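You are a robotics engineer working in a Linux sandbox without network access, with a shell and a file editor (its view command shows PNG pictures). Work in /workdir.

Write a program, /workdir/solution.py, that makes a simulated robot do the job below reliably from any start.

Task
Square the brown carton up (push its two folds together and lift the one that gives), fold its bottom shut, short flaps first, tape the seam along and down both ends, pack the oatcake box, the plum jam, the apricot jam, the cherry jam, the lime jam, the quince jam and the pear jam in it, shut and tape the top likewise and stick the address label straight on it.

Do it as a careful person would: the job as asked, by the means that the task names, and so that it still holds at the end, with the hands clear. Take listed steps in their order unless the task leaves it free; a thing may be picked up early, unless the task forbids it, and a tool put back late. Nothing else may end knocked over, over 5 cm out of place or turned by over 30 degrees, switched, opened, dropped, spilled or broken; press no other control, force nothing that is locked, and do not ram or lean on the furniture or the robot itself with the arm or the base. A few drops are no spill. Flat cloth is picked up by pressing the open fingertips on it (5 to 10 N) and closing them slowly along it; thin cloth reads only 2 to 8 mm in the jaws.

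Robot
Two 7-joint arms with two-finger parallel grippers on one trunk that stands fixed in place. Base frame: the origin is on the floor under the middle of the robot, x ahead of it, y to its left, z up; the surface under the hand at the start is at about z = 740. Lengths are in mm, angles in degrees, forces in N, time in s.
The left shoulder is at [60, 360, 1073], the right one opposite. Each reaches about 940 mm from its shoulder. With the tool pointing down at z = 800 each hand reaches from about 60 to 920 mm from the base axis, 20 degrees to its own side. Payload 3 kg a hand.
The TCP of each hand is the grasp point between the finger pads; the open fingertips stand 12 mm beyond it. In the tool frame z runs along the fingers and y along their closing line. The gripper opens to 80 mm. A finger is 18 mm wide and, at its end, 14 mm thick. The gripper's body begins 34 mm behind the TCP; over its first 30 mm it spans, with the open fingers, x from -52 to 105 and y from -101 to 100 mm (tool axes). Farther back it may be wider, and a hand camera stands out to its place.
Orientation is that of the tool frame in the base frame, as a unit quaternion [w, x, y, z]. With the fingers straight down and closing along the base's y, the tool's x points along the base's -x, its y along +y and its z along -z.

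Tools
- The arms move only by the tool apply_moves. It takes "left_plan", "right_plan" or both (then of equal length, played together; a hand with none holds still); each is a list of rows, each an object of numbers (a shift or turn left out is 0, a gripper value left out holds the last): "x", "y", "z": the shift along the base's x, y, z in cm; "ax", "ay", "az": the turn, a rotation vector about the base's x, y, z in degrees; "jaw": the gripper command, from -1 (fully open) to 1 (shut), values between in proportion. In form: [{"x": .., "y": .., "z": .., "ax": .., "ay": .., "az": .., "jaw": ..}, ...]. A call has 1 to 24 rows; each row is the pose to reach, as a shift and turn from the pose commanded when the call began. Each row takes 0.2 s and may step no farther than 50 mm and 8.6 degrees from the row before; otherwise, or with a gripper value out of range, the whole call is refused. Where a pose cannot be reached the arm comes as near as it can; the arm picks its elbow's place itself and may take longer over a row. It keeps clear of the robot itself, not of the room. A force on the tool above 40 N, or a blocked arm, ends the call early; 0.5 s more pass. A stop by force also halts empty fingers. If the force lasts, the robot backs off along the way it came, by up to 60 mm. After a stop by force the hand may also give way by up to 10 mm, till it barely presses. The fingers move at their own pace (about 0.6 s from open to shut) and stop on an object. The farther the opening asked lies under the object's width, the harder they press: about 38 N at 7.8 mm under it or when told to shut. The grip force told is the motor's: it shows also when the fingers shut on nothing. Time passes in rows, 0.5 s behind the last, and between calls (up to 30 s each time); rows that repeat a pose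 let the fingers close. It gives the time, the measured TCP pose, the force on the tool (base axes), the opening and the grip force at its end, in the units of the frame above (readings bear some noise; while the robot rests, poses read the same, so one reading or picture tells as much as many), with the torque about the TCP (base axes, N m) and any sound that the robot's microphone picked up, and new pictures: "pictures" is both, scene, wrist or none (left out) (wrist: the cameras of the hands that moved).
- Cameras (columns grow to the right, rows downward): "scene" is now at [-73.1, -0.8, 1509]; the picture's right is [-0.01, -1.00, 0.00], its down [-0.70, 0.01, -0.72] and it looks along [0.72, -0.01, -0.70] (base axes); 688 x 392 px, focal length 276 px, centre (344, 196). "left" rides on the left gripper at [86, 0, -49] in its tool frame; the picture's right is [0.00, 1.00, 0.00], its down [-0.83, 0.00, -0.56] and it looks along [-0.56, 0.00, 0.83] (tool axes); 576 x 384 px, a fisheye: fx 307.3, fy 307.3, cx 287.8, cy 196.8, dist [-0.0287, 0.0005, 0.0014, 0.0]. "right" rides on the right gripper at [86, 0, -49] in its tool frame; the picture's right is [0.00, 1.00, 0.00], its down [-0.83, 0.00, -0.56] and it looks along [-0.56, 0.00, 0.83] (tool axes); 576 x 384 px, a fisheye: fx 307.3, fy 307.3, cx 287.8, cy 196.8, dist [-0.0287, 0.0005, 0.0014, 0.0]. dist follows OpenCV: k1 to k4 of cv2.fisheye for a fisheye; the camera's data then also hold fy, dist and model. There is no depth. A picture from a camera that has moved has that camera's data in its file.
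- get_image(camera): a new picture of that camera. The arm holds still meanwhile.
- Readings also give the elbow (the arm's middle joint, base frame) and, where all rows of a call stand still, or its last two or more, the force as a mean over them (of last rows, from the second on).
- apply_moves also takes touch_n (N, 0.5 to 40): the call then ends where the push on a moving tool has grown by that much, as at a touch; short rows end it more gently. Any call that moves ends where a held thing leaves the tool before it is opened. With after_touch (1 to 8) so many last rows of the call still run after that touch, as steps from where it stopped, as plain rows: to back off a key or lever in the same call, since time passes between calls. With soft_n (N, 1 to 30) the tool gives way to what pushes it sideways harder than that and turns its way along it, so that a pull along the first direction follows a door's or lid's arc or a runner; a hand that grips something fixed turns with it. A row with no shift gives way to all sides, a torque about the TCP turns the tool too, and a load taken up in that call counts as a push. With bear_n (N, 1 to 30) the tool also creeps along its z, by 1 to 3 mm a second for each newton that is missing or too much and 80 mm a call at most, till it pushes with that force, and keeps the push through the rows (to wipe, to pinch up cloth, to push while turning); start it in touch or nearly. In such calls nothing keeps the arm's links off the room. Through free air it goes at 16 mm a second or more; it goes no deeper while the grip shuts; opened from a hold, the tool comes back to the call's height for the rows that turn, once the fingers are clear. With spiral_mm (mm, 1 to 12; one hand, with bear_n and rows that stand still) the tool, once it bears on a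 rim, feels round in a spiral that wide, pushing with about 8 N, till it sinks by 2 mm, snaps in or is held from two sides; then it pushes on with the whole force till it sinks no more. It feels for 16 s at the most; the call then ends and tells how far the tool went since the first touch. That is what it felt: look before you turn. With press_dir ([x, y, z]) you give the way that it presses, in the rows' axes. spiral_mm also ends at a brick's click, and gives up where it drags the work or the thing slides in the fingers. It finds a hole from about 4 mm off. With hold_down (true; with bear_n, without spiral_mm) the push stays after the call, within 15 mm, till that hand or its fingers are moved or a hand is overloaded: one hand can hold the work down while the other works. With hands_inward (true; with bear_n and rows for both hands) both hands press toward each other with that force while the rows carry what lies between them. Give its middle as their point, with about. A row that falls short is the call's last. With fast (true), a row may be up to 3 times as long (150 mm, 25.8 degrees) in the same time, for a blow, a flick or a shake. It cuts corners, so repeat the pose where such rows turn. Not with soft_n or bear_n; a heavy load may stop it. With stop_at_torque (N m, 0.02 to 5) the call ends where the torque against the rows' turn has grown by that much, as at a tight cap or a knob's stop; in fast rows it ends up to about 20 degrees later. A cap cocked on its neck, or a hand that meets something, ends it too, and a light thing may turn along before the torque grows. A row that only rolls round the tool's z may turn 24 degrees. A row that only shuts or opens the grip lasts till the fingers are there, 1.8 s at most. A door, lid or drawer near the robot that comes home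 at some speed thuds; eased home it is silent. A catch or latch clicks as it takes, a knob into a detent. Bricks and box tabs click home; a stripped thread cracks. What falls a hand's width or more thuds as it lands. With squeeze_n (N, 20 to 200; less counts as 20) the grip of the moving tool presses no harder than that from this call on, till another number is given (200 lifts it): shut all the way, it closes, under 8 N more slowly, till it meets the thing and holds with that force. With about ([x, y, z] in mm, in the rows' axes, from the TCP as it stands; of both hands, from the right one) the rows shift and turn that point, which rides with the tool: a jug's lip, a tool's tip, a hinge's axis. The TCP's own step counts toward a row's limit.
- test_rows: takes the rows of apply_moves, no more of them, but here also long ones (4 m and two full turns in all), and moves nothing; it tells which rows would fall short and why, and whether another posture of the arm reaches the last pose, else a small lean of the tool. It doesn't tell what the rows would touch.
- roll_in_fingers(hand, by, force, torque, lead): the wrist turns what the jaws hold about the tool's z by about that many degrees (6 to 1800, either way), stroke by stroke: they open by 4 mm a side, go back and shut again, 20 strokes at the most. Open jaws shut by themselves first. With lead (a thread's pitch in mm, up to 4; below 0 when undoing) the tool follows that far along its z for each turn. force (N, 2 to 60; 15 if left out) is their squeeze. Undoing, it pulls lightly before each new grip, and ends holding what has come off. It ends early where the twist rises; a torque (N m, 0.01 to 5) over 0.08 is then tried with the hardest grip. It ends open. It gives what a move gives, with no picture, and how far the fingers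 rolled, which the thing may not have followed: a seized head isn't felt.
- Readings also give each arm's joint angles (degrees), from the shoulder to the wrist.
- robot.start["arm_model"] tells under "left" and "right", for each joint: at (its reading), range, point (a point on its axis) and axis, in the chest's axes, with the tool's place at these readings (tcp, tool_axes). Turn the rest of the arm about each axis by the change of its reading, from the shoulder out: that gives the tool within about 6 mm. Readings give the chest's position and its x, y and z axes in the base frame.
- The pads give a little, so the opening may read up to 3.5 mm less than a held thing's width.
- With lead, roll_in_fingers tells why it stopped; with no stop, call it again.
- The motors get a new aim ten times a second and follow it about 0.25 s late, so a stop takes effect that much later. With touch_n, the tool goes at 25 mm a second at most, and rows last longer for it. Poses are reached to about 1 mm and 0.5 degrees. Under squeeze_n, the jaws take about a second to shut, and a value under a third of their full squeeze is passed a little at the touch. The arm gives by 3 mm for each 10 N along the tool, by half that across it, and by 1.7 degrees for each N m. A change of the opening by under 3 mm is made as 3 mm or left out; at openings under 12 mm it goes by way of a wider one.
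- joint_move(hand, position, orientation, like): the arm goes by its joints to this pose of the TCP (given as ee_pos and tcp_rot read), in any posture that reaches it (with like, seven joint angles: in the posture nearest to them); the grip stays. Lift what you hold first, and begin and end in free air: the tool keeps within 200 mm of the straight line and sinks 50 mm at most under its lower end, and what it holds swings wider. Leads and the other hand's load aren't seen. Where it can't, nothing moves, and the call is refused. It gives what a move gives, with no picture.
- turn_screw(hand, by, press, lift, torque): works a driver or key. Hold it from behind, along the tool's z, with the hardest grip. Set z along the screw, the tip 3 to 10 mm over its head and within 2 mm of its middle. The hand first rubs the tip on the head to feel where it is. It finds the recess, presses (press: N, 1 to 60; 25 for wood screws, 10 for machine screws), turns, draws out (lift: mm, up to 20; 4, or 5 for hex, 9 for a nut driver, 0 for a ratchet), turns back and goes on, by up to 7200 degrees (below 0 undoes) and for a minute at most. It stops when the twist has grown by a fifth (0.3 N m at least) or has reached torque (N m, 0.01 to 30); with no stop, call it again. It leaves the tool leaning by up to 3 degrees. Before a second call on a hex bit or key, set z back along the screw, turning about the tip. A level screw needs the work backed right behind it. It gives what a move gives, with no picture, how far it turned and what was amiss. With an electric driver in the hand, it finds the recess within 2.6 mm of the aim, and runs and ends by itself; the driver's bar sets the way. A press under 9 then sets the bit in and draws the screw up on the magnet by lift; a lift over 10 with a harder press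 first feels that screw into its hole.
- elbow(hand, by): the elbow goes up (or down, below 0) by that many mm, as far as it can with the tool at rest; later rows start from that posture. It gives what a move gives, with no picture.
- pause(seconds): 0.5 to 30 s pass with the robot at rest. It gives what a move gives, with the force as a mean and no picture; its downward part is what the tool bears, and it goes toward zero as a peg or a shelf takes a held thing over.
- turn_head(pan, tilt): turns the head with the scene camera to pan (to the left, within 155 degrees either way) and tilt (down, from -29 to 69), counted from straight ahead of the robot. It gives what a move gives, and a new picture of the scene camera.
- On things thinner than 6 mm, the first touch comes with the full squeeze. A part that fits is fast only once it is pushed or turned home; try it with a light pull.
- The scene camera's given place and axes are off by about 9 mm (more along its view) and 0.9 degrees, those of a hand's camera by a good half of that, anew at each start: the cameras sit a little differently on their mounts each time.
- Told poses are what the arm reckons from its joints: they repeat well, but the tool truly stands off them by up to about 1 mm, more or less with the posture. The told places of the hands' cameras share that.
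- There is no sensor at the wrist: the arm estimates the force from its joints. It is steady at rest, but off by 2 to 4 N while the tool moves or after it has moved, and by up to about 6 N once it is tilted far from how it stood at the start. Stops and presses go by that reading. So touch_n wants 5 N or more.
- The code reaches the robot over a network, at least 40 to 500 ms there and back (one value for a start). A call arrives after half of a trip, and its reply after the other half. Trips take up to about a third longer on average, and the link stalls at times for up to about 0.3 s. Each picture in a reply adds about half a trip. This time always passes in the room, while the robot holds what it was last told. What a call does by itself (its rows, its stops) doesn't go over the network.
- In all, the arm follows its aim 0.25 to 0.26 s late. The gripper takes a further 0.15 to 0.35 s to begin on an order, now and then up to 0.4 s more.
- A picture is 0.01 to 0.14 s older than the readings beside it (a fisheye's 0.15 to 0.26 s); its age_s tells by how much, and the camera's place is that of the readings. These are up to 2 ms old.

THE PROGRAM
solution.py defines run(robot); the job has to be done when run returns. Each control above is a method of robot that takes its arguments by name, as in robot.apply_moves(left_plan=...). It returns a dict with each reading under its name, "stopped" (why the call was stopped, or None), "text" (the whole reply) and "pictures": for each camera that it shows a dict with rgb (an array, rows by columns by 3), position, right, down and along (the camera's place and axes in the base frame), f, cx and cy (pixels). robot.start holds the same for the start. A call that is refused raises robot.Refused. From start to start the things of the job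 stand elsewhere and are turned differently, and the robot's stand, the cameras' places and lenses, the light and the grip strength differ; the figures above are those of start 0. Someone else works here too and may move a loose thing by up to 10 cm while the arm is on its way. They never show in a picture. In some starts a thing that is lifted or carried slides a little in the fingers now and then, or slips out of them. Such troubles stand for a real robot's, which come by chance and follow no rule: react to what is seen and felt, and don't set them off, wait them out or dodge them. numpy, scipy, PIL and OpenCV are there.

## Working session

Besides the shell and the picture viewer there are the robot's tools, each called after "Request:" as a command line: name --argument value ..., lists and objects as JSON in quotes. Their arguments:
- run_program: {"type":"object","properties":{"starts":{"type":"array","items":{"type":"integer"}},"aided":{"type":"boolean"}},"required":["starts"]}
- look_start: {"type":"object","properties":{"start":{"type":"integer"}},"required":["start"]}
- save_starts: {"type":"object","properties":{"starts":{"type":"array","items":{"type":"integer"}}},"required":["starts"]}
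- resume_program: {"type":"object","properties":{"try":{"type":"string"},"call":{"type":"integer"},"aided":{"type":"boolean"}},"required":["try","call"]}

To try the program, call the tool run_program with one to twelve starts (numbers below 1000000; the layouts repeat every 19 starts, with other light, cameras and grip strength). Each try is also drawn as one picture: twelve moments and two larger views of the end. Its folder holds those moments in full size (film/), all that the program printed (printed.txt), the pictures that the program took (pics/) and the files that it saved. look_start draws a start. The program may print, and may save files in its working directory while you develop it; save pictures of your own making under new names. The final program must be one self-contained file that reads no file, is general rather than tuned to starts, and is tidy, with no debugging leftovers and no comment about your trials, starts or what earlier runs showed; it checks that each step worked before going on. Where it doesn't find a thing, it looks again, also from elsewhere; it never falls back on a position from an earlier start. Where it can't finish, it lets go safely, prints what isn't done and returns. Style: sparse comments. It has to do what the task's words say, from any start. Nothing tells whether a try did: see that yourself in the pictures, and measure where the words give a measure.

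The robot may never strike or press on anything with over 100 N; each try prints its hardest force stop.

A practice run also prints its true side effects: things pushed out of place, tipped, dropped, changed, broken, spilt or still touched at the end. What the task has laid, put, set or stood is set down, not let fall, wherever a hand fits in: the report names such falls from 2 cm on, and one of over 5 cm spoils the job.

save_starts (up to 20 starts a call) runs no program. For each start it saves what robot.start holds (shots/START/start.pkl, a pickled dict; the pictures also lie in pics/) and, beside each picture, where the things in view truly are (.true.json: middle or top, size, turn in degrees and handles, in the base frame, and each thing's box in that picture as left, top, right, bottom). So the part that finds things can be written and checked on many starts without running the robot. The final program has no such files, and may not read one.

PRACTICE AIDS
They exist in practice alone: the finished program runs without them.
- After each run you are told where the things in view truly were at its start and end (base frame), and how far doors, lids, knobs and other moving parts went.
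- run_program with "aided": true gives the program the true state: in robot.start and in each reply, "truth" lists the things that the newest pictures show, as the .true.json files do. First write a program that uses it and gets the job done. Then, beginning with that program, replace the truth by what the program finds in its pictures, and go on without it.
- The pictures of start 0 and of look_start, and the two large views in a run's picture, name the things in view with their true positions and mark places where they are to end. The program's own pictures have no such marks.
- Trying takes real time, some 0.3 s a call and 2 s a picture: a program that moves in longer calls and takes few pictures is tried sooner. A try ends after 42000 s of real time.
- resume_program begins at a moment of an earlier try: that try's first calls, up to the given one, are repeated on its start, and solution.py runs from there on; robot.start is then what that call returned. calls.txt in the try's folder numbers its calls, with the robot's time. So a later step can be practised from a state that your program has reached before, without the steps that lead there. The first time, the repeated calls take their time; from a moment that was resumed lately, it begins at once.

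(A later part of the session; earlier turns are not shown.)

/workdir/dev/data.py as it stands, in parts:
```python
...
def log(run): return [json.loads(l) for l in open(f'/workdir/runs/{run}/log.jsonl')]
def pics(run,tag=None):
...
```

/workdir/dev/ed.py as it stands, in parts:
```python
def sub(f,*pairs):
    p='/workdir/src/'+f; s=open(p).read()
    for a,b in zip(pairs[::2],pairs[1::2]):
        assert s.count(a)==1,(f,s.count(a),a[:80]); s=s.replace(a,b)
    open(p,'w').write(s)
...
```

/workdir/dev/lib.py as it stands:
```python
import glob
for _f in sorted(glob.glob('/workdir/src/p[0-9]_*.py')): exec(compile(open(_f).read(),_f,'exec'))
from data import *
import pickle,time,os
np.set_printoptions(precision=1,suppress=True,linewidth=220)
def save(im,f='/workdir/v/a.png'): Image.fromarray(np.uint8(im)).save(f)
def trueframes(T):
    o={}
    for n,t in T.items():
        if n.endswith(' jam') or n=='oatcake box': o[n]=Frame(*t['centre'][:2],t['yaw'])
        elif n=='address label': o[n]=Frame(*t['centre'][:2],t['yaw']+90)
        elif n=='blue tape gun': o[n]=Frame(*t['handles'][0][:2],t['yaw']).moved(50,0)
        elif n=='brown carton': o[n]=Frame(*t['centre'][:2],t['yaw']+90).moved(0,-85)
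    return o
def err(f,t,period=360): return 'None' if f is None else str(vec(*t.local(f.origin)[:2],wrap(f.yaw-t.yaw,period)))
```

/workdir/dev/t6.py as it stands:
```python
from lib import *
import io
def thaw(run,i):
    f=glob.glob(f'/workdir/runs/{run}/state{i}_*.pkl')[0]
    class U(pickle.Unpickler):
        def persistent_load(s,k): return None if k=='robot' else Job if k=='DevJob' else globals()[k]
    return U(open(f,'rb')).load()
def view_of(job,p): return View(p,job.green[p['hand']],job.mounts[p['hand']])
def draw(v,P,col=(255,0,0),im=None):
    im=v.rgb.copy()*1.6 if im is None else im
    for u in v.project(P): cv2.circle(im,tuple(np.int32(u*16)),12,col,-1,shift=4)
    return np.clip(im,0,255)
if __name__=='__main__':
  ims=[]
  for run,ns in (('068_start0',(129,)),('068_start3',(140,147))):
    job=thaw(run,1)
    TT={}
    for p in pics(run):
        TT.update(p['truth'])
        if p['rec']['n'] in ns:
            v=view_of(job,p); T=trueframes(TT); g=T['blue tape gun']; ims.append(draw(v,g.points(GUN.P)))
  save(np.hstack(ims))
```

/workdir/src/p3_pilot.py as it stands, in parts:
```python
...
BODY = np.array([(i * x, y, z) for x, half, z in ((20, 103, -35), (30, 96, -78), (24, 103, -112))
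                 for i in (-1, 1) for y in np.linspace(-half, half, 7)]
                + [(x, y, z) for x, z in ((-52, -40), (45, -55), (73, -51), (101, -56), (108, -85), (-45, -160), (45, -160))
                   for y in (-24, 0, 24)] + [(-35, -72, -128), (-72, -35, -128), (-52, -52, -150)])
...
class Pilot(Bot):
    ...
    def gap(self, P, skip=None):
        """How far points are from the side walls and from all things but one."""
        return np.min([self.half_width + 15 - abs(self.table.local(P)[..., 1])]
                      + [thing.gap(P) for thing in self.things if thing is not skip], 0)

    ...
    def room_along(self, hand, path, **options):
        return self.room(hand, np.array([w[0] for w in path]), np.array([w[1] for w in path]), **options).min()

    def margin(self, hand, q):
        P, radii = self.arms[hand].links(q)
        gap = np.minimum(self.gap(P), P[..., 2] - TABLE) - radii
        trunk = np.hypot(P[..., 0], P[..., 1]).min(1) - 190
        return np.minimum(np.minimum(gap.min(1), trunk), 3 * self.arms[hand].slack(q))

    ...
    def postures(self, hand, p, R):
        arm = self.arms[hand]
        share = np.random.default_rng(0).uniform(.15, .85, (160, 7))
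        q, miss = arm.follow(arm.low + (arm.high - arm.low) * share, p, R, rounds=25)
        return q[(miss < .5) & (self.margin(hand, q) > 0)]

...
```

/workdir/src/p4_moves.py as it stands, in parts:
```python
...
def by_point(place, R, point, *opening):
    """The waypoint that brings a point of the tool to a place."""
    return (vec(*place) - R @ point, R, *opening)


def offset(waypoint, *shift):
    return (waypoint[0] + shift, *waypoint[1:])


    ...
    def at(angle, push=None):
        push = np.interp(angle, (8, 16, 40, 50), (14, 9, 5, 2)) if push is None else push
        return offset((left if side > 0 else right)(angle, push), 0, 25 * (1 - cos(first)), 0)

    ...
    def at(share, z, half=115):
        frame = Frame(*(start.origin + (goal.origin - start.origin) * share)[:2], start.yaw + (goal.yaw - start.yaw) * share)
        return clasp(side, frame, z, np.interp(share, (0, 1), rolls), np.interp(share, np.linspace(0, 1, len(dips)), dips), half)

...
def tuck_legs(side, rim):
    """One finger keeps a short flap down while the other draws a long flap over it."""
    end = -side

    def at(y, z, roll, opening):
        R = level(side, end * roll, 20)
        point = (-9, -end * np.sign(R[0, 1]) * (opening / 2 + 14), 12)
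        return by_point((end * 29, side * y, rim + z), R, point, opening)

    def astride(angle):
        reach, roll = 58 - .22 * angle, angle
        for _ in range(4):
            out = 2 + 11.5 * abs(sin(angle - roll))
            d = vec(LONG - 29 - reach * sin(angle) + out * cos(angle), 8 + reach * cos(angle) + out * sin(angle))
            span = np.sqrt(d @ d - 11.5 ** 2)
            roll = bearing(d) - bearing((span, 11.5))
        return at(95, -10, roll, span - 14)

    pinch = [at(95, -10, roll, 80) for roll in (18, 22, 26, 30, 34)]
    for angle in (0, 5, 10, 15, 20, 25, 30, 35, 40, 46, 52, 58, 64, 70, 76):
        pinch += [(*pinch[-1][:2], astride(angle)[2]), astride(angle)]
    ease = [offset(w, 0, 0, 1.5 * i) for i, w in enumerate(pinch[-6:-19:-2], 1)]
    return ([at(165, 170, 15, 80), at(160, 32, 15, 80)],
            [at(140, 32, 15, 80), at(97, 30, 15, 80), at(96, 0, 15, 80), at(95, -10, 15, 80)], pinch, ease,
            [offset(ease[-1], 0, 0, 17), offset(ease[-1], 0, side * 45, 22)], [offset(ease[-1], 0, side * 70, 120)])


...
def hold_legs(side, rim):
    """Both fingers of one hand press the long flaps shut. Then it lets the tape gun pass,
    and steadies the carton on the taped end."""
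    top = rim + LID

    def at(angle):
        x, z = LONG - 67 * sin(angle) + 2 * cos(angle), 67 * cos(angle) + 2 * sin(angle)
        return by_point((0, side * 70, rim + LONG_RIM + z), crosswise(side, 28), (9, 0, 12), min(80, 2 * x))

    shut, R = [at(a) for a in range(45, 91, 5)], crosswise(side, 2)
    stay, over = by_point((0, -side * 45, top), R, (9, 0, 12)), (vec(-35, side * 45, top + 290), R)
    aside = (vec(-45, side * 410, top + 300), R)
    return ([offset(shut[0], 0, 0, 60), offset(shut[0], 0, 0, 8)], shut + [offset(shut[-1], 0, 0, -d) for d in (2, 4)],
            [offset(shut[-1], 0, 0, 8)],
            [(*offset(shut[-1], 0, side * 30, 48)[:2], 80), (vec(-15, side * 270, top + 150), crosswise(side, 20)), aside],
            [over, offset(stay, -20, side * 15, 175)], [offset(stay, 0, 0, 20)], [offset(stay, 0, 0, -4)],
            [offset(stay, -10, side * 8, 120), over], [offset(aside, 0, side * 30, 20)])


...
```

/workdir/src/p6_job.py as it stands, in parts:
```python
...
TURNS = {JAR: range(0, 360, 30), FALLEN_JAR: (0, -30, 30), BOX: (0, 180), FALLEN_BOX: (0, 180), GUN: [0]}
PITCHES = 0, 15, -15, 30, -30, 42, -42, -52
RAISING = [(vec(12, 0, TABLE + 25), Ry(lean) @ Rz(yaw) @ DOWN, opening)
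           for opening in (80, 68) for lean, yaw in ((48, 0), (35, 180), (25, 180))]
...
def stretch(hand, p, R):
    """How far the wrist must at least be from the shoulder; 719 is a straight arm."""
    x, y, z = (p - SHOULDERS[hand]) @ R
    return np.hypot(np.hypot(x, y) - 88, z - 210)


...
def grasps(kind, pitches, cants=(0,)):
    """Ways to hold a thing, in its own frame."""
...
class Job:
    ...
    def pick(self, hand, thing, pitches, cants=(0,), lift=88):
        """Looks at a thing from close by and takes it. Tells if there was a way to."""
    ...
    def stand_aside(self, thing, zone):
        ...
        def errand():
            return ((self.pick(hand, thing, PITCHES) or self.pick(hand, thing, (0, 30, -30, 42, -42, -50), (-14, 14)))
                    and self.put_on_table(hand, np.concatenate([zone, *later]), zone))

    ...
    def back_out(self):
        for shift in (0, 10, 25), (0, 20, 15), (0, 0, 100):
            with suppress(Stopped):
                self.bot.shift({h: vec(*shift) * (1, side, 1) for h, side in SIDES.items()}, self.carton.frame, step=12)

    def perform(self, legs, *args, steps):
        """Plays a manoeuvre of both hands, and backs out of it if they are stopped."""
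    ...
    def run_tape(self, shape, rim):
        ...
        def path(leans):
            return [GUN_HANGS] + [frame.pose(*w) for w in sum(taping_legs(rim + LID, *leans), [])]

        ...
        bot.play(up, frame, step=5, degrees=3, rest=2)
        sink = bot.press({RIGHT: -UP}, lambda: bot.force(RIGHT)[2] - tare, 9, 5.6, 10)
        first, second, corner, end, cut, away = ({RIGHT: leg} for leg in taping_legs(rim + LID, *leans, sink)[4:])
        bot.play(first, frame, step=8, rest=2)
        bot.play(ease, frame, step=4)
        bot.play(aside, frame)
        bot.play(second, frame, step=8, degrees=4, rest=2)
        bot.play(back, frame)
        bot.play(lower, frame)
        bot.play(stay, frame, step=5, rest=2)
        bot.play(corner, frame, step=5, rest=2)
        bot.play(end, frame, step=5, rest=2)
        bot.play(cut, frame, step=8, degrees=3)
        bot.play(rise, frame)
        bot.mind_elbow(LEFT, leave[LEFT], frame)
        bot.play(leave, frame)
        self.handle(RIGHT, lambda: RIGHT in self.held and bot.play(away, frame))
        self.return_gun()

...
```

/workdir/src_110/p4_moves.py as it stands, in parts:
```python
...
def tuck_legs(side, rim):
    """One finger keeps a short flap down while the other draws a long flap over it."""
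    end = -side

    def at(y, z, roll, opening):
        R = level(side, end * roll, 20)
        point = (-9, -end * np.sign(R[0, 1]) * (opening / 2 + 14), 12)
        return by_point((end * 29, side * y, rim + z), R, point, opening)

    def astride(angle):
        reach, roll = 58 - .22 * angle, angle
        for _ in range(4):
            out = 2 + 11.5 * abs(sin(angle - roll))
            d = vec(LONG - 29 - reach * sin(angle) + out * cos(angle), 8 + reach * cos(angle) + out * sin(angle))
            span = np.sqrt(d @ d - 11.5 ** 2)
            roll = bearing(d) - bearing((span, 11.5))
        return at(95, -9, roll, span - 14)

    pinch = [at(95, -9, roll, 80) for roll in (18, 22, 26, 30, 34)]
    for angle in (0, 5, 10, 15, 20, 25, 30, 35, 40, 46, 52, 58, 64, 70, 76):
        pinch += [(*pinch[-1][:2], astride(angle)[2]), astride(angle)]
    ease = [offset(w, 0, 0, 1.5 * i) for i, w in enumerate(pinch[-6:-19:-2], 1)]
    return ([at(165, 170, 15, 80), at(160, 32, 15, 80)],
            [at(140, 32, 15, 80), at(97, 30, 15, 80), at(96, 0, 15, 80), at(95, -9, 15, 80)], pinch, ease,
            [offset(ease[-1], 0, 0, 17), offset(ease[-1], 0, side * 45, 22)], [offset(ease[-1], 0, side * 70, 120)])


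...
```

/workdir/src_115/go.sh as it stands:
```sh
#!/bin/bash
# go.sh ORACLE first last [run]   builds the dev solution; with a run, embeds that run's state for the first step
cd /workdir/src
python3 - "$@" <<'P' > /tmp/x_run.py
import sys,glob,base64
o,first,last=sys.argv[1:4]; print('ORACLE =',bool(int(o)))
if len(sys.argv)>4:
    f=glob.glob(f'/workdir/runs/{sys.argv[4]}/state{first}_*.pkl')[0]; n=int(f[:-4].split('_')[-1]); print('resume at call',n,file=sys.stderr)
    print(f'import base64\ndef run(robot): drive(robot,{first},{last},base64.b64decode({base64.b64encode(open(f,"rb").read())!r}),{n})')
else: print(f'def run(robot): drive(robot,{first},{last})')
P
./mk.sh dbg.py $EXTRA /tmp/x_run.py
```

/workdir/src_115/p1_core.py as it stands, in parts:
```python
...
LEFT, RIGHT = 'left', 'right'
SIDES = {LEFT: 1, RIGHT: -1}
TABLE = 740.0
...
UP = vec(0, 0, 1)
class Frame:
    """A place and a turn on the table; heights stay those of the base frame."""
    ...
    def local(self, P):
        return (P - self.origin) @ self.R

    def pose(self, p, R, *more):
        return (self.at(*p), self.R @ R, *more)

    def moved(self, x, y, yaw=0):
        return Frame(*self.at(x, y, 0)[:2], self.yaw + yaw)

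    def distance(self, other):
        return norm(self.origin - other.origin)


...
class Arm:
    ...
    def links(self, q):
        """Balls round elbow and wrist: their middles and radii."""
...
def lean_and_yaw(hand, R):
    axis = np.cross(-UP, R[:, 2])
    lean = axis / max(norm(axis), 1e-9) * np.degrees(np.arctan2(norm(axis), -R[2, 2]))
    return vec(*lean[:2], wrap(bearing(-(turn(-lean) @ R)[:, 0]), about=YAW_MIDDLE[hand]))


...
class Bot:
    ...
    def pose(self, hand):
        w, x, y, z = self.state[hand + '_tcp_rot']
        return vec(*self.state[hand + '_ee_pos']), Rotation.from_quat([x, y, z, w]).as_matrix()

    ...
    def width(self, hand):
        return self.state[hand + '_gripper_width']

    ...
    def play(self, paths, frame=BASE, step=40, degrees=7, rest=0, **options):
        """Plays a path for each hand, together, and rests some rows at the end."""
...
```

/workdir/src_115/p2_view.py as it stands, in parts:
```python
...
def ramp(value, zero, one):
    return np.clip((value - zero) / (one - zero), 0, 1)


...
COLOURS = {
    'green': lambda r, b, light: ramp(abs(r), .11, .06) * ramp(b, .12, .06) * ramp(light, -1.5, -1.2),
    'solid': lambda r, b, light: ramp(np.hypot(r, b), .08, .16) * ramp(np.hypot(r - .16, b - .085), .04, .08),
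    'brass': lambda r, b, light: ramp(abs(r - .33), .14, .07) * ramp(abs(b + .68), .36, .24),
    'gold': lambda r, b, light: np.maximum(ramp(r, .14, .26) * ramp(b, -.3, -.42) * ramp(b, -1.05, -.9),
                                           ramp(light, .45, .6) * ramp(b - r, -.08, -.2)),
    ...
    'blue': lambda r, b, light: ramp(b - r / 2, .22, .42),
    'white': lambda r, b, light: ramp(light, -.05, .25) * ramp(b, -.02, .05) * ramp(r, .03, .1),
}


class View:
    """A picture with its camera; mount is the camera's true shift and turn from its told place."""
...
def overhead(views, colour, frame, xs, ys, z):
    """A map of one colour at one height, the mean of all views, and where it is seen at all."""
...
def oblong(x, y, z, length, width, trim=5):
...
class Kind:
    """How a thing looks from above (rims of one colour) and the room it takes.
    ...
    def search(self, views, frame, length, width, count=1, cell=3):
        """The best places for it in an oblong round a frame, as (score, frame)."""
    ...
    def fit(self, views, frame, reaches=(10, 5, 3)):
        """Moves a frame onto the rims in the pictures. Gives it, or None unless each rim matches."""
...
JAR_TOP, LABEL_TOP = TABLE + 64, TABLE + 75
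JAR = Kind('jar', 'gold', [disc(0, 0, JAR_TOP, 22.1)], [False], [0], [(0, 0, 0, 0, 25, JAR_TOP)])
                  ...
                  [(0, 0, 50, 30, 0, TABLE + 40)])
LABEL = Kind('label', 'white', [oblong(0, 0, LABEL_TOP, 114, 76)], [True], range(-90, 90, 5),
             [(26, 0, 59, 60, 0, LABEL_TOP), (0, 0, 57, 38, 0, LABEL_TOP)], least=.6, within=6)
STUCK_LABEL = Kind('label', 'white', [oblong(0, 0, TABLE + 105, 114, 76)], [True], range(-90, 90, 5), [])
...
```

View /workdir/v/a.png

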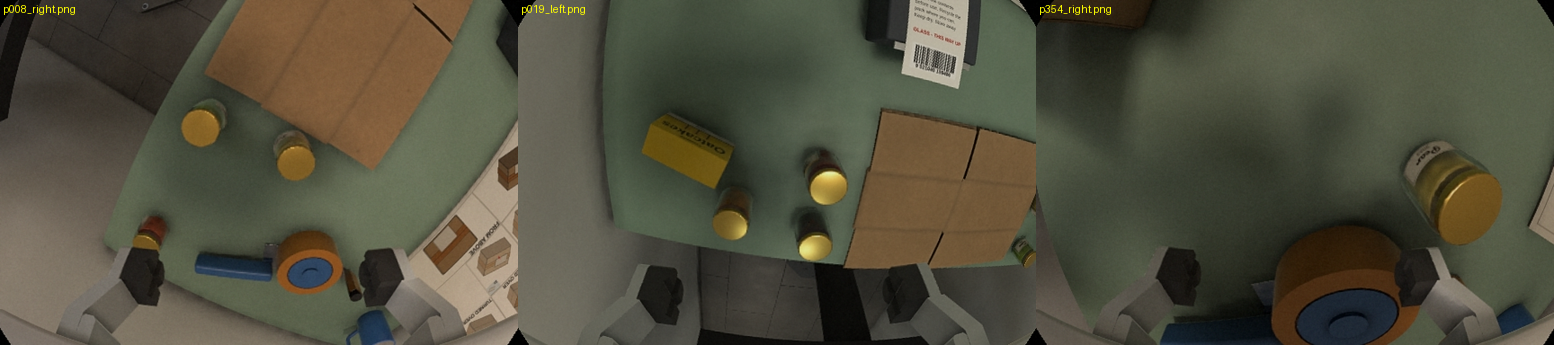

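```bash
cd /workdir/dev; cat data.py | head -40; cat > t105.py <<'E'
from t6 import *
run='123_start131'
job=thaw(run,1); bot=job.bot
V=[view_of(job,p) for p in pics(run) if p['rec']['n']<=20]
print(len(V))
for s,f in LABEL.search(V,bot.table.moved(300,0),760,1240,count=4):
    g=LABEL.fit(V,f); print(round(s,2),round(f.x),round(f.y),f.yaw,g and (round(g.x),round(g.y),round(g.yaw)))
plan,_=overhead(V,'white',bot.table.moved(300,0),np.arange(-380,380,1.5),np.arange(-620,620,1.5),LABEL_TOP)
save(np.hstack([plan*255,overhead(V,'green',bot.table.moved(300,0),np.arange(-380,380,1.5),np.arange(-620,620,1.5),TABLE)[0]*255]))
job=thaw(run,8); bot=job.bot
L=[r for r in log(run) if 'right_ee_pos' in r]; rs={r['n']:r for r in L}
bot.state=rs[353]; bot.aim={h:bot.pose(h) for h in SIDES}
pear=job.goods[-1]; print(pear.name,pear.frame.origin); pear.frame=Frame(897,-233,0)
bot.things=[t for t in bot.things if t not in job.goods[:-1]]
print([(t.name,t.frame.origin,t.frame.yaw) for t in bot.things])
for pitches,cants in ((PITCHES,(0,)),((0,30,-30,42,-42,-50),(-14,14))):
  o=[]
  for g in grasps(JAR,pitches,cants):
    p,R,op=pear.frame.pose(*g)
    room=min(bot.room_along(RIGHT,[(p+UP*z,R) for z in (0,20,50,100)],opening=op,skip=pear),(p+BODY@R.T)[:,2].min()-TABLE-10)
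    if stretch(RIGHT,p,R)<716: o.append((round(room),round(stretch(RIGHT,p,R)),lean_and_yaw(RIGHT,R).round(),round(bot.plan(RIGHT,[pear.frame.pose(*offset(g,0,0,z)) for z in (45,0,45)]).margin) if room>2 else None))
  print(len(o)); [print(x) for x in sorted(o,key=lambda x:-x[0])[:14]]
E
python3 t105.py
```

```text
import json,sys,glob,numpy as np,cv2
from PIL import Image
def log(run): return [json.loads(l) for l in open(f'/workdir/runs/{run}/log.jsonl')]
def pics(run,tag=None):
    out=[]
    for r in log(run):
        if r['call']=='get_image' and (tag is None or r['tag'].startswith(tag)):
            p=dict(r['pic']); p['rgb']=np.array(Image.open(f"/workdir/runs/{run}/{r['file']}").convert('RGB')); p['rec']=r; p['hand']=r['camera']
            p['truth']={t['name']:t for t in r.get('truth') or []}
            for k in ('position','right','down','along'): p[k]=np.array(p[k],float)
            out.append(p)
    return out
10
0.9 912 234 4.999999999999998 (909, 233, 4)
0.79 1086 117 -30.0 (1083, 120, -39)
0.6 1089 -30 20.0 None
0.58 1149 -153 4.999999999999998 None
pear jam [ 805. -253.    0.]
[('label', array([1082.8,  120.3,    0. ]), -39.21826370654883), ('flat carton', array([623.7, -27.8,   0. ]), -12.886666666666668), ('pear jam', array([ 897., -233.,    0.]), 0.0), ('tape gun', array([ 801.1, -395.3,    0. ]), 27.63256187064674)]
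138
(17, 714, array([  5., -14.,  20.]), 17)
(17, 714, array([  5., -14., 200.]), 16)
(14, 714, array([  5., -14.,  20.]), 17)
(14, 714, array([  5., -14., 200.]), 16)
(13, 713, array([  3., -15.,  10.]), 15)
(13, 713, array([  3., -15., 190.]), 15)
(12, 705, array([-40., -33., 130.]), -60)
(10, 714, array([  0., -15.,   0.]), 13)
(10, 714, array([ -0., -15., 180.]), 14)
(10, 681, array([ 10., -28.,  20.]), 1)
(10, 681, array([ 10., -28., 200.]), 0)
(9, 713, array([  3., -15.,  10.]), 15)
(9, 713, array([  3., -15., 190.]), 15)
(9, 681, array([ 10., -28.,  20.]), 1)
240
(20, 713, array([-24., -22., -74.]), -48)
(20, 713, array([-24., -22., 106.]), -50)
(18, 703, array([-39., -34., 113.]), -60)
(17, 713, array([-24., -22., -74.]), -48)
(17, 713, array([-24., -22., 106.]), -50)
(16, 676, array([ -2., -33.,  24.]), -18)
(16, 676, array([ -2., -33., 204.]), -18)
(16, 680, array([ -7., -32.,  14.]), -16)
(16, 676, array([ -2., -33.,  24.]), -18)
(16, 680, array([ -7., -32., 194.]), -16)
(16, 676, array([ -2., -33., 204.]), -18)
(14, 675, array([  4., -33., 214.]), -15)
(14, 703, array([-39., -34., 113.]), -60)
(14, 700, array([-20., -26., -64.]), -45)
```

View /workdir/v/a.png

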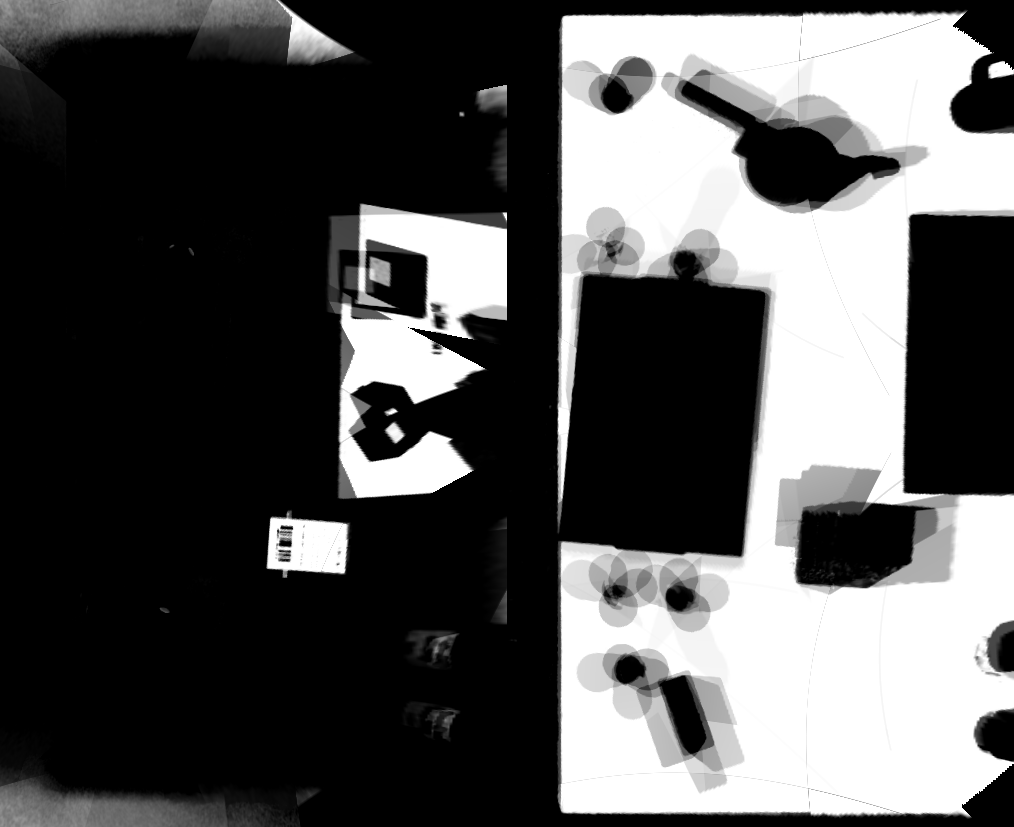

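```bash
cd /workdir/dev; cat > t106.py <<'E'
from t6 import *
run='123_start131'
job=thaw(run,8); bot=job.bot
L=[r for r in log(run) if 'right_ee_pos' in r]; rs={r['n']:r for r in L}
bot.state=rs[356]; bot.aim={h:bot.pose(h) for h in SIDES}
pear=job.goods[-1]; pear.frame=Frame(900,-230,0)
bot.things=[t for t in bot.things if t not in job.goods[:-1]]
h=RIGHT; arm=bot.arms[h]
for pitch in 15,20,25,30,36,42,-20,-25,-30,-36,-42,-52:
  best=None
  for g in grasps(JAR,[pitch]):
    p,R,op=pear.frame.pose(*g)
    room=min(bot.room_along(h,[(p+UP*z,R) for z in (0,20,50,100)],opening=op,skip=pear),(p+BODY@R.T)[:,2].min()-TABLE-10)
    if stretch(h,p,R)<716 and room>2 and op==80:
        Q=bot.postures(h,p,R); m=bot.margin(h,Q).max() if len(Q) else -99
        if best is None or m>best[0]: best=m,round(room),round(stretch(h,p,R)),lean_and_yaw(h,R).round(),g,Q
  if best:
    g=best[4]; q=best[5][bot.margin(h,best[5]).argmax()][None] if len(best[5]) else None
    print(pitch,best[:4],bot.plan(h,[pear.frame.pose(*offset(g,0,0,z)) for z in (45,0,45)]).margin,q,q is not None and (bot.gap(arm.links(q)[0])-arm.links(q)[1]))
  else: print(pitch)
print([(t.name,t.blocks) for t in bot.things if t is job.carton])
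E
python3 t106.py; cat > t107.py <<'E'
from t6 import *
import sys
for run in sorted(glob.glob('/workdir/runs/123*')+glob.glob('/workdir/runs/116*')+glob.glob('/workdir/runs/110*')):
    run=os.path.basename(run)
    try: job=thaw(run,1)
    except Exception: continue
    P=[p for p in pics(run,'looking')]; T={}
    for p in P: T.update(p['truth'])
    t=trueframes(T)['address label']; o=[]
    for cal in 0,1:
        V=[View(p,job.green[p['hand']],job.mounts[p['hand']]*cal) for p in P]
        r=LABEL.search(V,job.bot.table.moved(300,0),760,1240,count=4)
        o+=[round(max([0]+[s for s,f in r if f.distance(t)<30]),2),round(max(s for s,f in r if f.distance(t)>60),2)]
    print(run,o,job.bot.table.local(t.origin).round(),[job.bot.table.local(f.origin)[0].round() for s,f in r if f.distance(t)>60])
E
python3 t107.py
```

```text
15
20 (np.float64(28.8886943161676), 20, 708, array([ 10., -17.,  30.])) 28.725385843471614 [[ 29.1  86.3 -58.8  41.6  77.6  57.5 -43.5]] [[165.5 124.6 109.2 190.8  28.9  65.6 127.8]]
25 (np.float64(36.76291771245962), 9, 710, array([ 19., -16.,  50.])) 31.34801714953032 [[  0.6  75.2  12.8  44.3   8.5  44.1 -53.2]] [[148.2 153.9 175.6 111.2  37.   91.5 148.8]]
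30 (np.float64(2.6410836988057014), 11, 684, array([ 10., -28.,  20.])) 1.857942213536269 [[ 37.9  84.8 -59.3  56.1  89.8  44.4 -45.2]] [[179.  120.5 110.  179.7   2.6  12.8  92.1]]
36 (-99, 3, 675, array([  0., -36.,   0.])) -23.945000864106454 None False
42 (-99, 3, 669, array([  7., -41.,  10.])) -12.488868797982398 None False
-20 (np.float64(21.74465808922176), 21, 708, array([ 10., -17., 210.])) 20.929904828622895 [[ -16.5   91.1   69.7   41.9  -72.8   55.9 -187.3]] [[ 55.   58.3 152.  112.7  21.7 104.6 127.8]]
-25 (np.float64(27.63965583412073), 15, 702, array([ 16., -19., 220.])) 21.461385646776808 [[ -19.6   89.6   65.7   46.8  -64.    48.9 -199.8]] [[ 38.9  41.1 136.1  89.4  29.8  87.5 133.1]]
-30 (np.float64(40.67066621572333), 9, 702, array([ 23., -19., 230.])) 39.945118433345385 [[ 26.9  82.9 -51.1  46.   87.1  56.9 105.4]] [[180.9 140.  117.1 199.3  49.9  60.  147. ]]
-36 (-99, 3, 703, array([-23., -28., 140.])) -54.49480588377115 None False
-42 (-99, 5, 714, array([-32., -27., 130.])) -60.0 None False
-52 (np.float64(19.57990856616331), 4, 661, array([ 18., -49., 200.])) 17.97286890843013 [[ -20.4   82.2   39.5   59.2  -88.9    2.7 -141. ]] [[ 35.8  33.8 130.2  39.9  19.6  57.   40. ]]
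[('flat carton', [(0, 0, np.float64(89.0), np.float64(194.0840881732962), 0, np.float64(884.0431374598224)), (0, 0, np.float64(113.26644452187053), np.float64(124.0), 0, np.float64(924.8086950985601))])]
110_start74 [0.79, 0.76, 0.91, 0.76] [378. 200.   0.] [np.float64(553.0), np.float64(466.0), np.float64(484.0)]
110_start75 [0.85, 0.68, 0.89, 0.7] [323. 327.   0.] [np.float64(628.0), np.float64(406.0)]
110_start76 [0.86, 0.66, 0.9, 0.66] [320. 312.   0.] [np.float64(643.0), np.float64(526.0), np.float64(568.0)]
110_start77 [0.71, 0.67, 0.88, 0.6] [320. 310.   0.] [np.float64(643.0), np.float64(481.0), np.float64(475.0)]
110_start78 [0.88, 0.66, 0.91, 0.66] [318. 309.   0.] [np.float64(643.0), np.float64(472.0), np.float64(514.0)]
110_start79 [0.92, 0.67, 0.94, 0.67] [410. 286.   0.] [np.float64(640.0), np.float64(487.0), np.float64(580.0)]
110_start80 [0.8, 0.68, 0.82, 0.68] [300. 365.   0.] [np.float64(562.0), np.float64(565.0), np.float64(520.0)]
110_start82 [0.87, 0.65, 0.89, 0.62] [315. 310.   0.] [np.float64(643.0), np.float64(478.0), np.float64(520.0)]
110_start83 [0.86, 0.66, 0.91, 0.65] [367. 314.   0.] [np.float64(643.0), np.float64(484.0), np.float64(484.0)]
110_start84 [0.87, 0.72, 0.88, 0.72] [320. 310.   0.] [np.float64(628.0), np.float64(478.0), np.float64(586.0)]
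110_start87 [0.88, 0.69, 0.92, 0.67] [351. 300.   0.] [np.float64(547.0), np.float64(628.0), np.float64(472.0)]
110_start91 [0.77, 0.66, 0.9, 0.71] [361. 252.   0.] [np.float64(463.0), np.float64(535.0), np.float64(523.0)]
116_start110 [0.9, 0.66, 0.94, 0.69] [356. 249.   0.] [np.float64(460.0), np.float64(574.0), np.float64(532.0)]
116_start114 [0.82, 0.65, 0.86, 0.67] [318. 309.   0.] [np.float64(538.0), np.float64(487.0), np.float64(544.0)]
116_start115 [0.88, 0.7, 0.88, 0.66] [320. 310.   0.] [np.float64(478.0), np.float64(643.0), np.float64(568.0)]
116_start116 [0.9, 0.66, 0.9, 0.66] [317. 311.   0.] [np.float64(643.0), np.float64(520.0), np.float64(490.0)]
116_start117 [0.86, 0.65, 0.92, 0.65] [410. 283.   0.] [np.float64(643.0), np.float64(487.0), np.float64(499.0)]
116_start121 [0.83, 0.65, 0.91, 0.7] [362. 309.   0.] [np.float64(628.0), np.float64(487.0), np.float64(568.0)]
116_start122 [0.85, 0.62, 0.88, 0.62] [317. 308.   0.] [np.float64(640.0), np.float64(478.0), np.float64(520.0)]
116_start125 [0.84, 0.71, 0.88, 0.7] [351. 297.   0.] [np.float64(472.0), np.float64(532.0), np.float64(526.0)]
116_start126 [0.81, 0.71, 0.9, 0.72] [318. 309.   0.] [np.float64(625.0), np.float64(475.0), np.float64(460.0)]
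116_start129 [0.8, 0.66, 0.89, 0.65] [361. 249.   0.] [np.float64(466.0), np.float64(580.0), np.float64(517.0)]
116_start130 [0.89, 0.67, 0.89, 0.65] [314. 308.   0.] [np.float64(556.0), np.float64(628.0), np.float64(481.0)]
123_start114 [0.83, 0.71, 0.88, 0.67] [318. 308.   0.] [np.float64(628.0), np.float64(484.0), np.float64(556.0)]
123_start122 [0.85, 0.64, 0.88, 0.65] [317. 309.   0.] [np.float64(478.0), np.float64(628.0), np.float64(532.0)]
123_start125 [0.84, 0.71, 0.89, 0.69] [351. 297.   0.] [np.float64(535.0), np.float64(484.0), np.float64(475.0)]
123_start127 [0.7, 0.67, 0.7, 0.65] [347. 291.   0.] [np.float64(619.0), np.float64(502.0), np.float64(481.0)]
123_start131 [0.77, 0.79, 0.9, 0.79] [378. 200.   0.] [np.float64(556.0), np.float64(559.0), np.float64(619.0)]
123_start132 [0.84, 0.7, 0.88, 0.69] [322. 326.   0.] [np.float64(625.0), np.float64(406.0)]
123_start133 [0.8, 0.69, 0.85, 0.65] [320. 312.   0.] [np.float64(628.0), np.float64(493.0), np.float64(487.0)]
123_start134 [0.81, 0.63, 0.91, 0.61] [320. 308.   0.] [np.float64(640.0), np.float64(517.0), np.float64(475.0)]
123_start135 [0.83, 0.67, 0.87, 0.67] [320. 312.   0.] [np.float64(475.0), np.float64(643.0), np.float64(472.0)]
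123_start136 [0.86, 0.66, 0.93, 0.65] [410. 283.   0.] [np.float64(643.0), np.float64(487.0), np.float64(502.0)]
123_start137 [0.84, 0.66, 0.86, 0.66] [296. 361.   0.] [np.float64(571.0), np.float64(568.0), np.float64(517.0)]
123_start139 [0.79, 0.66, 0.86, 0.65] [315. 310.   0.] [np.float64(643.0), np.float64(490.0), np.float64(484.0)]
```

```bash
cd /workdir/dev; cat > t108.py <<'E'
from t6 import *
import sys
COLOURS['dark']=lambda r,b,light: ramp(light,-.55,-.85)*ramp(r-b/2,.3,.15)
COLOURS['on dark']=lambda r,b,light: COLOURS['white'](r,b,light)-COLOURS['dark'](r,b,light)
K=Kind('label','on dark',[oblong(0,0,LABEL_TOP,114,76)],[True],range(-90,90,5),[])
ims=[]
for run in sorted(glob.glob('/workdir/runs/123*')+glob.glob('/workdir/runs/110*')):
    run=os.path.basename(run)
    try: job=thaw(run,1)
    except Exception: continue
    P=[p for p in pics(run,'looking')]; T={}
    for p in P: T.update(p['truth'])
    t=trueframes(T)['address label']; o=[]
    V=[View(p,job.green[p['hand']],job.mounts[p['hand']]*0) for p in P]
    for k in LABEL,K:
        r=k.search(V,job.bot.table.moved(300,0),760,1240,count=4)
        o+=[round(max([0]+[s for s,f in r if f.distance(t)<30]),2),round(max(s for s,f in r if f.distance(t)>60),2)]
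    print(run,o)
    if len(ims)<18 or '127' in run: ims.append(overhead(V,'on dark',t,np.arange(-150,150,1.5),np.arange(-150,150,1.5),LABEL_TOP)[0]*127+127)
ims=ims[-18:]
save(np.vstack([np.hstack(ims[i:i+6]) for i in (0,6,12)]))
E
python3 t108.py
```

```text
110_start74 [0.79, 0.76, 1.05, 0.77]
110_start75 [0.85, 0.68, 1.24, 0.68]
110_start76 [0.86, 0.66, 1.07, 0.69]
110_start77 [0.71, 0.67, 1.02, 0.67]
110_start78 [0.88, 0.66, 1.1, 0.66]
110_start79 [0.92, 0.67, 1.18, 0.69]
110_start80 [0.8, 0.68, 1.16, 0.74]
110_start82 [0.87, 0.65, 1.07, 0.65]
110_start83 [0.86, 0.66, 1.03, 0.67]
110_start84 [0.87, 0.72, 1.11, 0.72]
110_start87 [0.88, 0.69, 1.05, 0.69]
110_start91 [0.77, 0.66, 1.04, 0.7]
123_start114 [0.83, 0.71, 1.16, 0.71]
123_start122 [0.85, 0.64, 1.11, 0.64]
123_start125 [0.84, 0.71, 1.22, 0.76]
123_start127 [0.7, 0.67, 1.06, 0.73]
123_start131 [0.77, 0.79, 1.12, 0.79]
123_start132 [0.84, 0.7, 1.06, 0.7]
123_start133 [0.8, 0.69, 1.22, 0.69]
123_start134 [0.81, 0.63, 0.92, 0.63]
123_start135 [0.83, 0.67, 1.31, 0.73]
123_start136 [0.86, 0.66, 1.04, 0.72]
123_start137 [0.84, 0.66, 1.18, 0.77]
123_start139 [0.79, 0.66, 1.2, 0.66]
```

View /workdir/v/a.png

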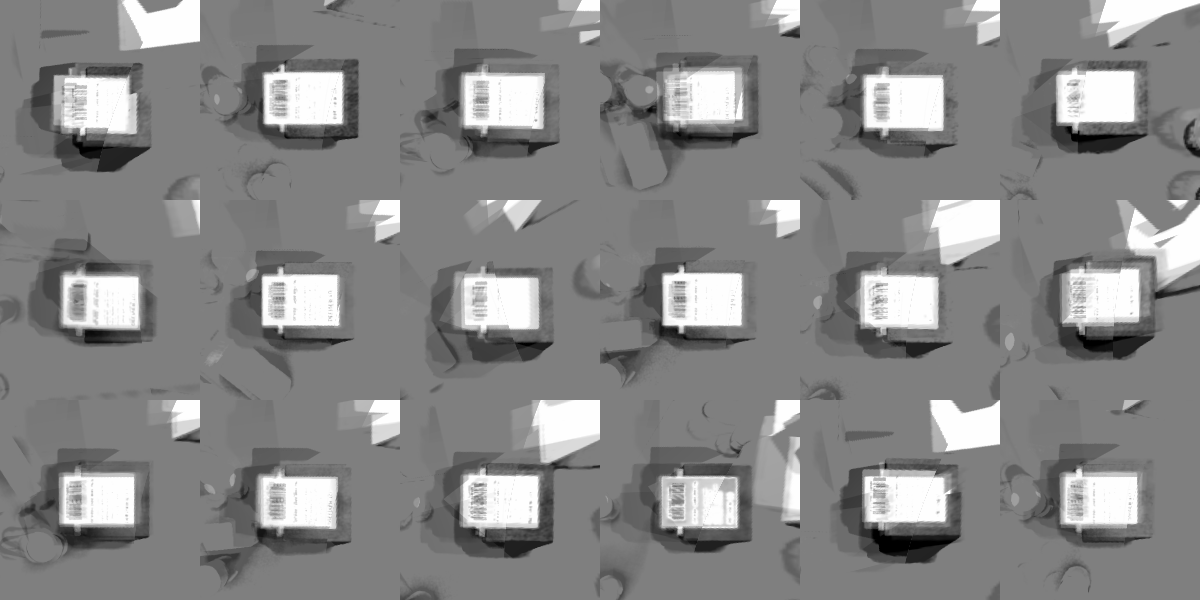

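```bash
cd /workdir/dev; cat > t109.py <<'E'
from t6 import *
import sys
COLOURS['on dark']=lambda r,b,light: COLOURS['white'](r,b,light)-ramp(light,-.35,-.75)*ramp(r-b/2,.3,.15)
K=Kind('label','on dark',[oblong(0,0,LABEL_TOP,114,76)],[True],range(-90,90,5),[],within=6)
for run in sorted(glob.glob('/workdir/runs/123*')+glob.glob('/workdir/runs/116*')+glob.glob('/workdir/runs/110*')):
    run=os.path.basename(run)
    try: job=thaw(run,1)
    except Exception: continue
    A=pics(run); P=[p for p in A if p['rec']['tag'].startswith('looking')]; T={}
    for p in P: T.update(p['truth'])
    t=trueframes(T)['address label']; o=[]
    V=[View(p,job.green[p['hand']],job.mounts[p['hand']]*0) for p in P]
    r=K.search(V,job.bot.table.moved(300,0),760,1240,count=4)
    o+=[round(max([0]+[s for s,f in r if f.distance(t)<30]),2),round(max(s for s,f in r if f.distance(t)>60),2)]
    o+=[err(k.fit([view_of(job,p) for p in P],r[0][1]),t,180) for k in (LABEL,K)]
    for p in A:
        if 'peel_label' in p['rec']['where']:
            v=[view_of(job,p)]; o.append('|')
            for k in LABEL,K:
                s,f=k.search(v,t,260,260)[0]; o+=[round(s,2),err(k.fit(v,f),t,180)]
    print(run,*o)
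E
python3 t109.py
```

```text
110_start74 1.26 0.78 [-0.6  1.6  0. ] [-0.6  1.6  0. ] | 0.87 [1.8 0.4 0.2] 1.42 [1.8 0.5 0.2]
110_start75 1.46 0.68 [ 0.7 -1.8 -0.2] [ 0.7 -1.8 -0.2]
110_start76 1.33 0.74 [-0.4 -1.7 -0.4] [-0.4 -1.6 -0.4] | 0.87 [ 2.1 -3.2 -0.1] 1.5 [ 2.1 -3.1 -0.3] | 0.28 None 0.33 None
110_start77 1.23 0.7 [-0.3  0.1 -0.1] [-0.3  0.1 -0.1] | 0.84 [ 0.1 -1.3  0.4] 1.56 [ 0.1 -1.2  0.2] | 0.26 None 0.38 None
110_start78 1.37 0.68 [ 0.5  1.9 -0.3] [ 0.4  1.9 -0.3] | 0.89 [ 1.4 -0.2 -0.1] 1.48 [ 1.3 -0.2 -0. ] | 0.27 None 0.34 None
110_start79 1.45 0.72 [-1.3 -1.2  0.1] [-1.4 -1.1  0.2] | 0.89 [ 0.7 -3.1  0.3] 1.37 [ 0.7 -3.   0.4] | 0.26 None 0.43 None
110_start80 1.39 0.81 [-0.4 -1.4  0.1] [-0.5 -1.4  0.1] | 0.87 [-0.1 -1.9  0.3] 1.53 [-0.3 -1.7  0.3] | 0.07 None 0.3 None
110_start82 1.31 0.67 [ 0.5  0.1 -0.1] [ 0.5  0.1 -0.1] | 0.91 [ 1.5 -1.   0.1] 1.43 [ 1.5 -1.   0.1] | 0.27 None 0.32 None
110_start83 1.27 0.72 [-2.3 -1.6 -0.7] [-2.3 -1.4 -0.6] | 0.8 [-0.3 -1.4 -0.4] 1.56 [-0.5 -1.3 -0.2] | 0.07 None 0.27 None
110_start84 1.38 0.73 [-0.7 -0.3 -0. ] [-0.8 -0.3 -0. ] | 0.91 [ 2.3 -0.8 -0. ] 1.36 [ 2.3 -0.7  0. ] | 0.25 None 0.35 None
110_start87 1.31 0.73 [ 0.1 -1.4  0.3] [ 0.1 -1.4  0.3]
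110_start91 1.27 0.78 [-0.4 -2.  -0.5] [-0.5 -2.  -0.5]
116_start110 1.31 0.66 [ 0.5 -1.4 -0.1] [ 0.5 -1.4 -0. ] | 0.88 [ 0.8 -2.5  0.1] 1.29 [ 0.7 -2.4  0.2] | 0.47 None 0.54 None
116_start114 1.45 0.75 [-0.1  0.3 -0. ] [-0.2  0.4 -0. ]
116_start115 1.41 0.73 [-0.7 -1.7 -0.4] [-0.8 -1.7 -0.4] | 0.89 [ 0.5 -2.1 -0.3] 1.41 [ 0.4 -2.1 -0.2] | 0.27 None 0.34 None
116_start116 1.38 0.7 [ 0.7 -1.3 -0.4] [ 0.6 -1.2 -0.4] | 0.85 [ 1.  -1.9 -0.2] 1.54 [ 1.  -1.9 -0.2] | 0.26 None 0.33 None
116_start117 1.27 0.74 [ 0.1 -1.5  0.3] [ 0.1 -1.5  0.3] | 0.89 [ 0.3 -2.3  0.5] 1.25 [ 0.2 -2.3  0.5] | 0.31 None 0.43 None
116_start121 1.32 0.72 [-1.2 -1.4 -0.5] [-1.2 -1.3 -0.4] | 0.85 [ 0.2 -1.8 -0.3] 1.45 [ 0.1 -1.7 -0.2] | 0.11 None 0.26 None
116_start122 1.37 0.66 [-0.6  1.3 -0. ] [-0.7  1.4 -0.1]
116_start125 1.45 0.76 [ 0.7 -0.5  0.6] [ 0.7 -0.5  0.6]
116_start126 1.28 0.76 [ 0.2  0.2 -0.3] [ 0.1  0.3 -0.4] | 0.9 [ 1.  -0.8  0. ] 1.51 [ 1.  -0.8  0.1] | 0.26 None 0.35 None
116_start129 1.36 0.72 [ 0.8 -2.  -0.3] [ 0.8 -1.9 -0.3] | 0.82 [ 0.8 -1.2 -0.2] 1.56 [ 0.5 -1.1 -0. ] | 0.37 None 0.51 None
116_start130 1.48 0.71 [ 0.9  0.2 -0.2] [ 0.8  0.2 -0.2] | 0.9 [ 1.1 -1.4 -0.2] 1.4 [ 1.  -1.4 -0. ] | 0.26 None 0.37 None
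123_start114 1.41 0.76 [-0.1  0.4 -0.1] [-0.1  0.4 -0.1]
123_start122 1.38 0.7 [-0.6  0.9 -0.2] [-0.6  0.9 -0.2] | 0.89 [ 1.4 -0.8  0. ] 1.48 [ 1.4 -0.7  0.1] | 0.28 None 0.32 None
123_start125 1.46 0.85 [ 0.3 -1.6  0.2] [ 0.2 -1.7  0.2] | 0.79 [ 0.5 -1.   0.4] 1.52 [ 0.3 -0.9  0.4] | 0.41 None 0.6 None
123_start127 1.34 0.77 [-1.1  1.5 -0.4] [-1.3  1.4 -0.5] | 0.61 [ 1.7  0.8 -0.3] 1.24 [ 1.6  0.8 -0.3] | 0.86 [ 0.2  1.9 -0.3] 1.78 [ 0.1  1.9 -0.3] | 0.84 [ 1.7  0.8 -0.1] 1.56 [ 1.5  0.9 -0.1] | 0.14 None 0.32 None
123_start131 1.34 0.8 [ 1.2 -1.9  0.1] [ 1.1 -1.9  0.1]
123_start132 1.34 0.7 [ 0.3 -0.1 -0. ] [ 0.2 -0.1 -0. ] | 0.91 [ 1.5 -1.6  0.2] 1.35 [ 1.4 -1.5  0.2] | 0.08 None 0.27 None
123_start133 1.4 0.7 [-0.2 -0.7 -0.1] [-0.2 -0.7 -0.1]
123_start134 1.11 0.65 [-0.5 -0.4 -0.1] [-0.5 -0.3 -0.1] | 0.9 [-0.1 -1.6 -0.2] 1.44 [-0.2 -1.5 -0.1] | 0.28 None 0.33 None
123_start135 1.5 0.81 [-0.2 -0.5 -0.4] [-0.4 -0.4 -0.3] | 0.86 [ 0.1 -1.2 -0.1] 1.57 [ 0.1 -1.1 -0.1] | 0.26 None 0.39 None
123_start136 1.29 0.74 [-1.   1.6  0.4] [-1.1  1.7  0.4] | 0.91 [ 2.6 -1.1  0.4] 1.33 [ 2.6 -1.1  0.4] | 0.31 None 0.43 None
123_start137 1.41 0.83 [1.3 0.6 0.3] [1.3 0.6 0.3] | 0.91 [1.6 0.1 0.2] 1.32 [1.6 0.1 0.3] | 0.12 None 0.27 None
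123_start139 1.42 0.69 [0.1 0.4 0.1] [0.  0.5 0.2] | 0.83 [-0.4 -0.9  0.5] 1.6 [-0.4 -0.7  0.4] | 0.25 None 0.37 None
```

```bash
cd /workdir; cp -r src src_123; cd dev; cat ed.py; cat > e.py <<'E'
from ed import *
sub('p2_view.py',"""    'white': lambda r, b, light: ramp(light, -.05, .25) * ramp(b, -.02, .05) * ramp(r, .03, .1),
""","""    'white': lambda r, b, light: ramp(light, -.05, .25) * ramp(b, -.02, .05) * ramp(r, .03, .1),
    'white on black': lambda r, b, light: COLOURS['white'](r, b, light) - ramp(light, -.35, -.75) * ramp(r - b / 2, .3, .15),
""","LABEL = Kind('label', 'white', [oblong(0, 0, LABEL_TOP,","LABEL = Kind('label', 'white on black', [oblong(0, 0, LABEL_TOP,","least=.6, within=6","least=.92, within=6")
sub('p6_job.py',"PITCHES = 0, 15, -15, 30, -30, 42, -42, -52\n",
"""# Pitches and cants of the hand for moving goods, the easiest first.
SLANTS = (((0, 15, -15, 30, -30, 42, -42, -52), [0]), ((20, -20, 25, -25, -30), [0]), ((-36, -47, -52), [0]),
          ((0, 30, -30, 42, -42, -50), (-14, 14)))
""",
"""            return ((self.pick(hand, thing, PITCHES) or self.pick(hand, thing, (0, 30, -30, 42, -42, -50), (-14, 14)))
""","""            return (any(self.pick(hand, thing, *slants) for slants in SLANTS)
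""",
"""        for shift in (0, 10, 25), (0, 20, 15), (0, 0, 100):
            with suppress(Stopped):""","""        self.bot.opening = {h: min(80, self.bot.width(h) + 6) for h in SIDES}
        for shift in (0, 10, 25), (0, 20, 15), (0, 0, 100):
            with suppress(Stopped, Slipped):""",
"""        bot.play(lower, frame)
        bot.play(stay, frame, step=5, rest=2)
""","""        with suppress(Stopped):
            bot.play(lower, frame)
            bot.play(stay, frame, step=5, rest=2)
""")
sub('p4_moves.py',"return at(95, -10, roll, span - 14)","return at(95, -8, roll, span - 14)",
"pinch = [at(95, -10, roll, 80) for roll in (18, 22, 26, 30, 34)]","pinch = [at(95, -9, roll, 80) for roll in (18, 22, 26, 30, 34)]",
"stay, over = by_point((0, -side * 45, top), R, (9, 0, 12))","stay, over = by_point((25, -side * 45, top), R, (9, 0, 12))",
"offset(stay, -20, side * 15, 175)","offset(stay, -25, side * 15, 175)")
E
python3 e.py; cd ../src; ./go.sh 0 0 99; cd ../dev; OMP_NUM_THREADS=1 python3 fake.py 0 11 15 2>&1 | tail; python3 lg.py 123_start127 'STEP|peel' | tail -30 | cut -c1-200
```

```text
def sub(f,*pairs):
    p='/workdir/src/'+f; s=open(p).read()
    for a,b in zip(pairs[::2],pairs[1::2]):
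        assert s.count(a)==1,(f,s.count(a),a[:80]); s=s.replace(a,b)
    open(p,'w').write(s)
def between(f,a,b,new):
    p='/workdir/src/'+f; s=open(p).read(); assert s.count(a)==1,(f,s.count(a),a); i=s.index(a); j=s.index(b,i+1) if b else len(s)
    open(p,'w').write(s[:i]+new+s[j:])
0: t=1109 calls=403 jm=8 moved=6 
11: t=1215 calls=449 jm=10 moved=9 
15: t=1174 calls=432 jm=13 moved=8 
0 STEP 0 looking round wall 0
20 STEP 1 making room wall 31
101 STEP 2 squaring the carton wall 171
124 STEP 3 standing it bottom up wall 227
134 STEP 4 shutting the bottom wall 253
175 STEP 5 taping the bottom wall 340
231 STEP 6 turning it over wall 527
244 STEP 7 spreading the top flaps wall 564
265 STEP 8 packing wall 600
401 STEP 9 shutting the top wall 825
437 STEP 10 taping the top wall 911
509 STEP 11 sticking the label on wall 1134
556 STEP 12 drawing the hands back wall 1220
```

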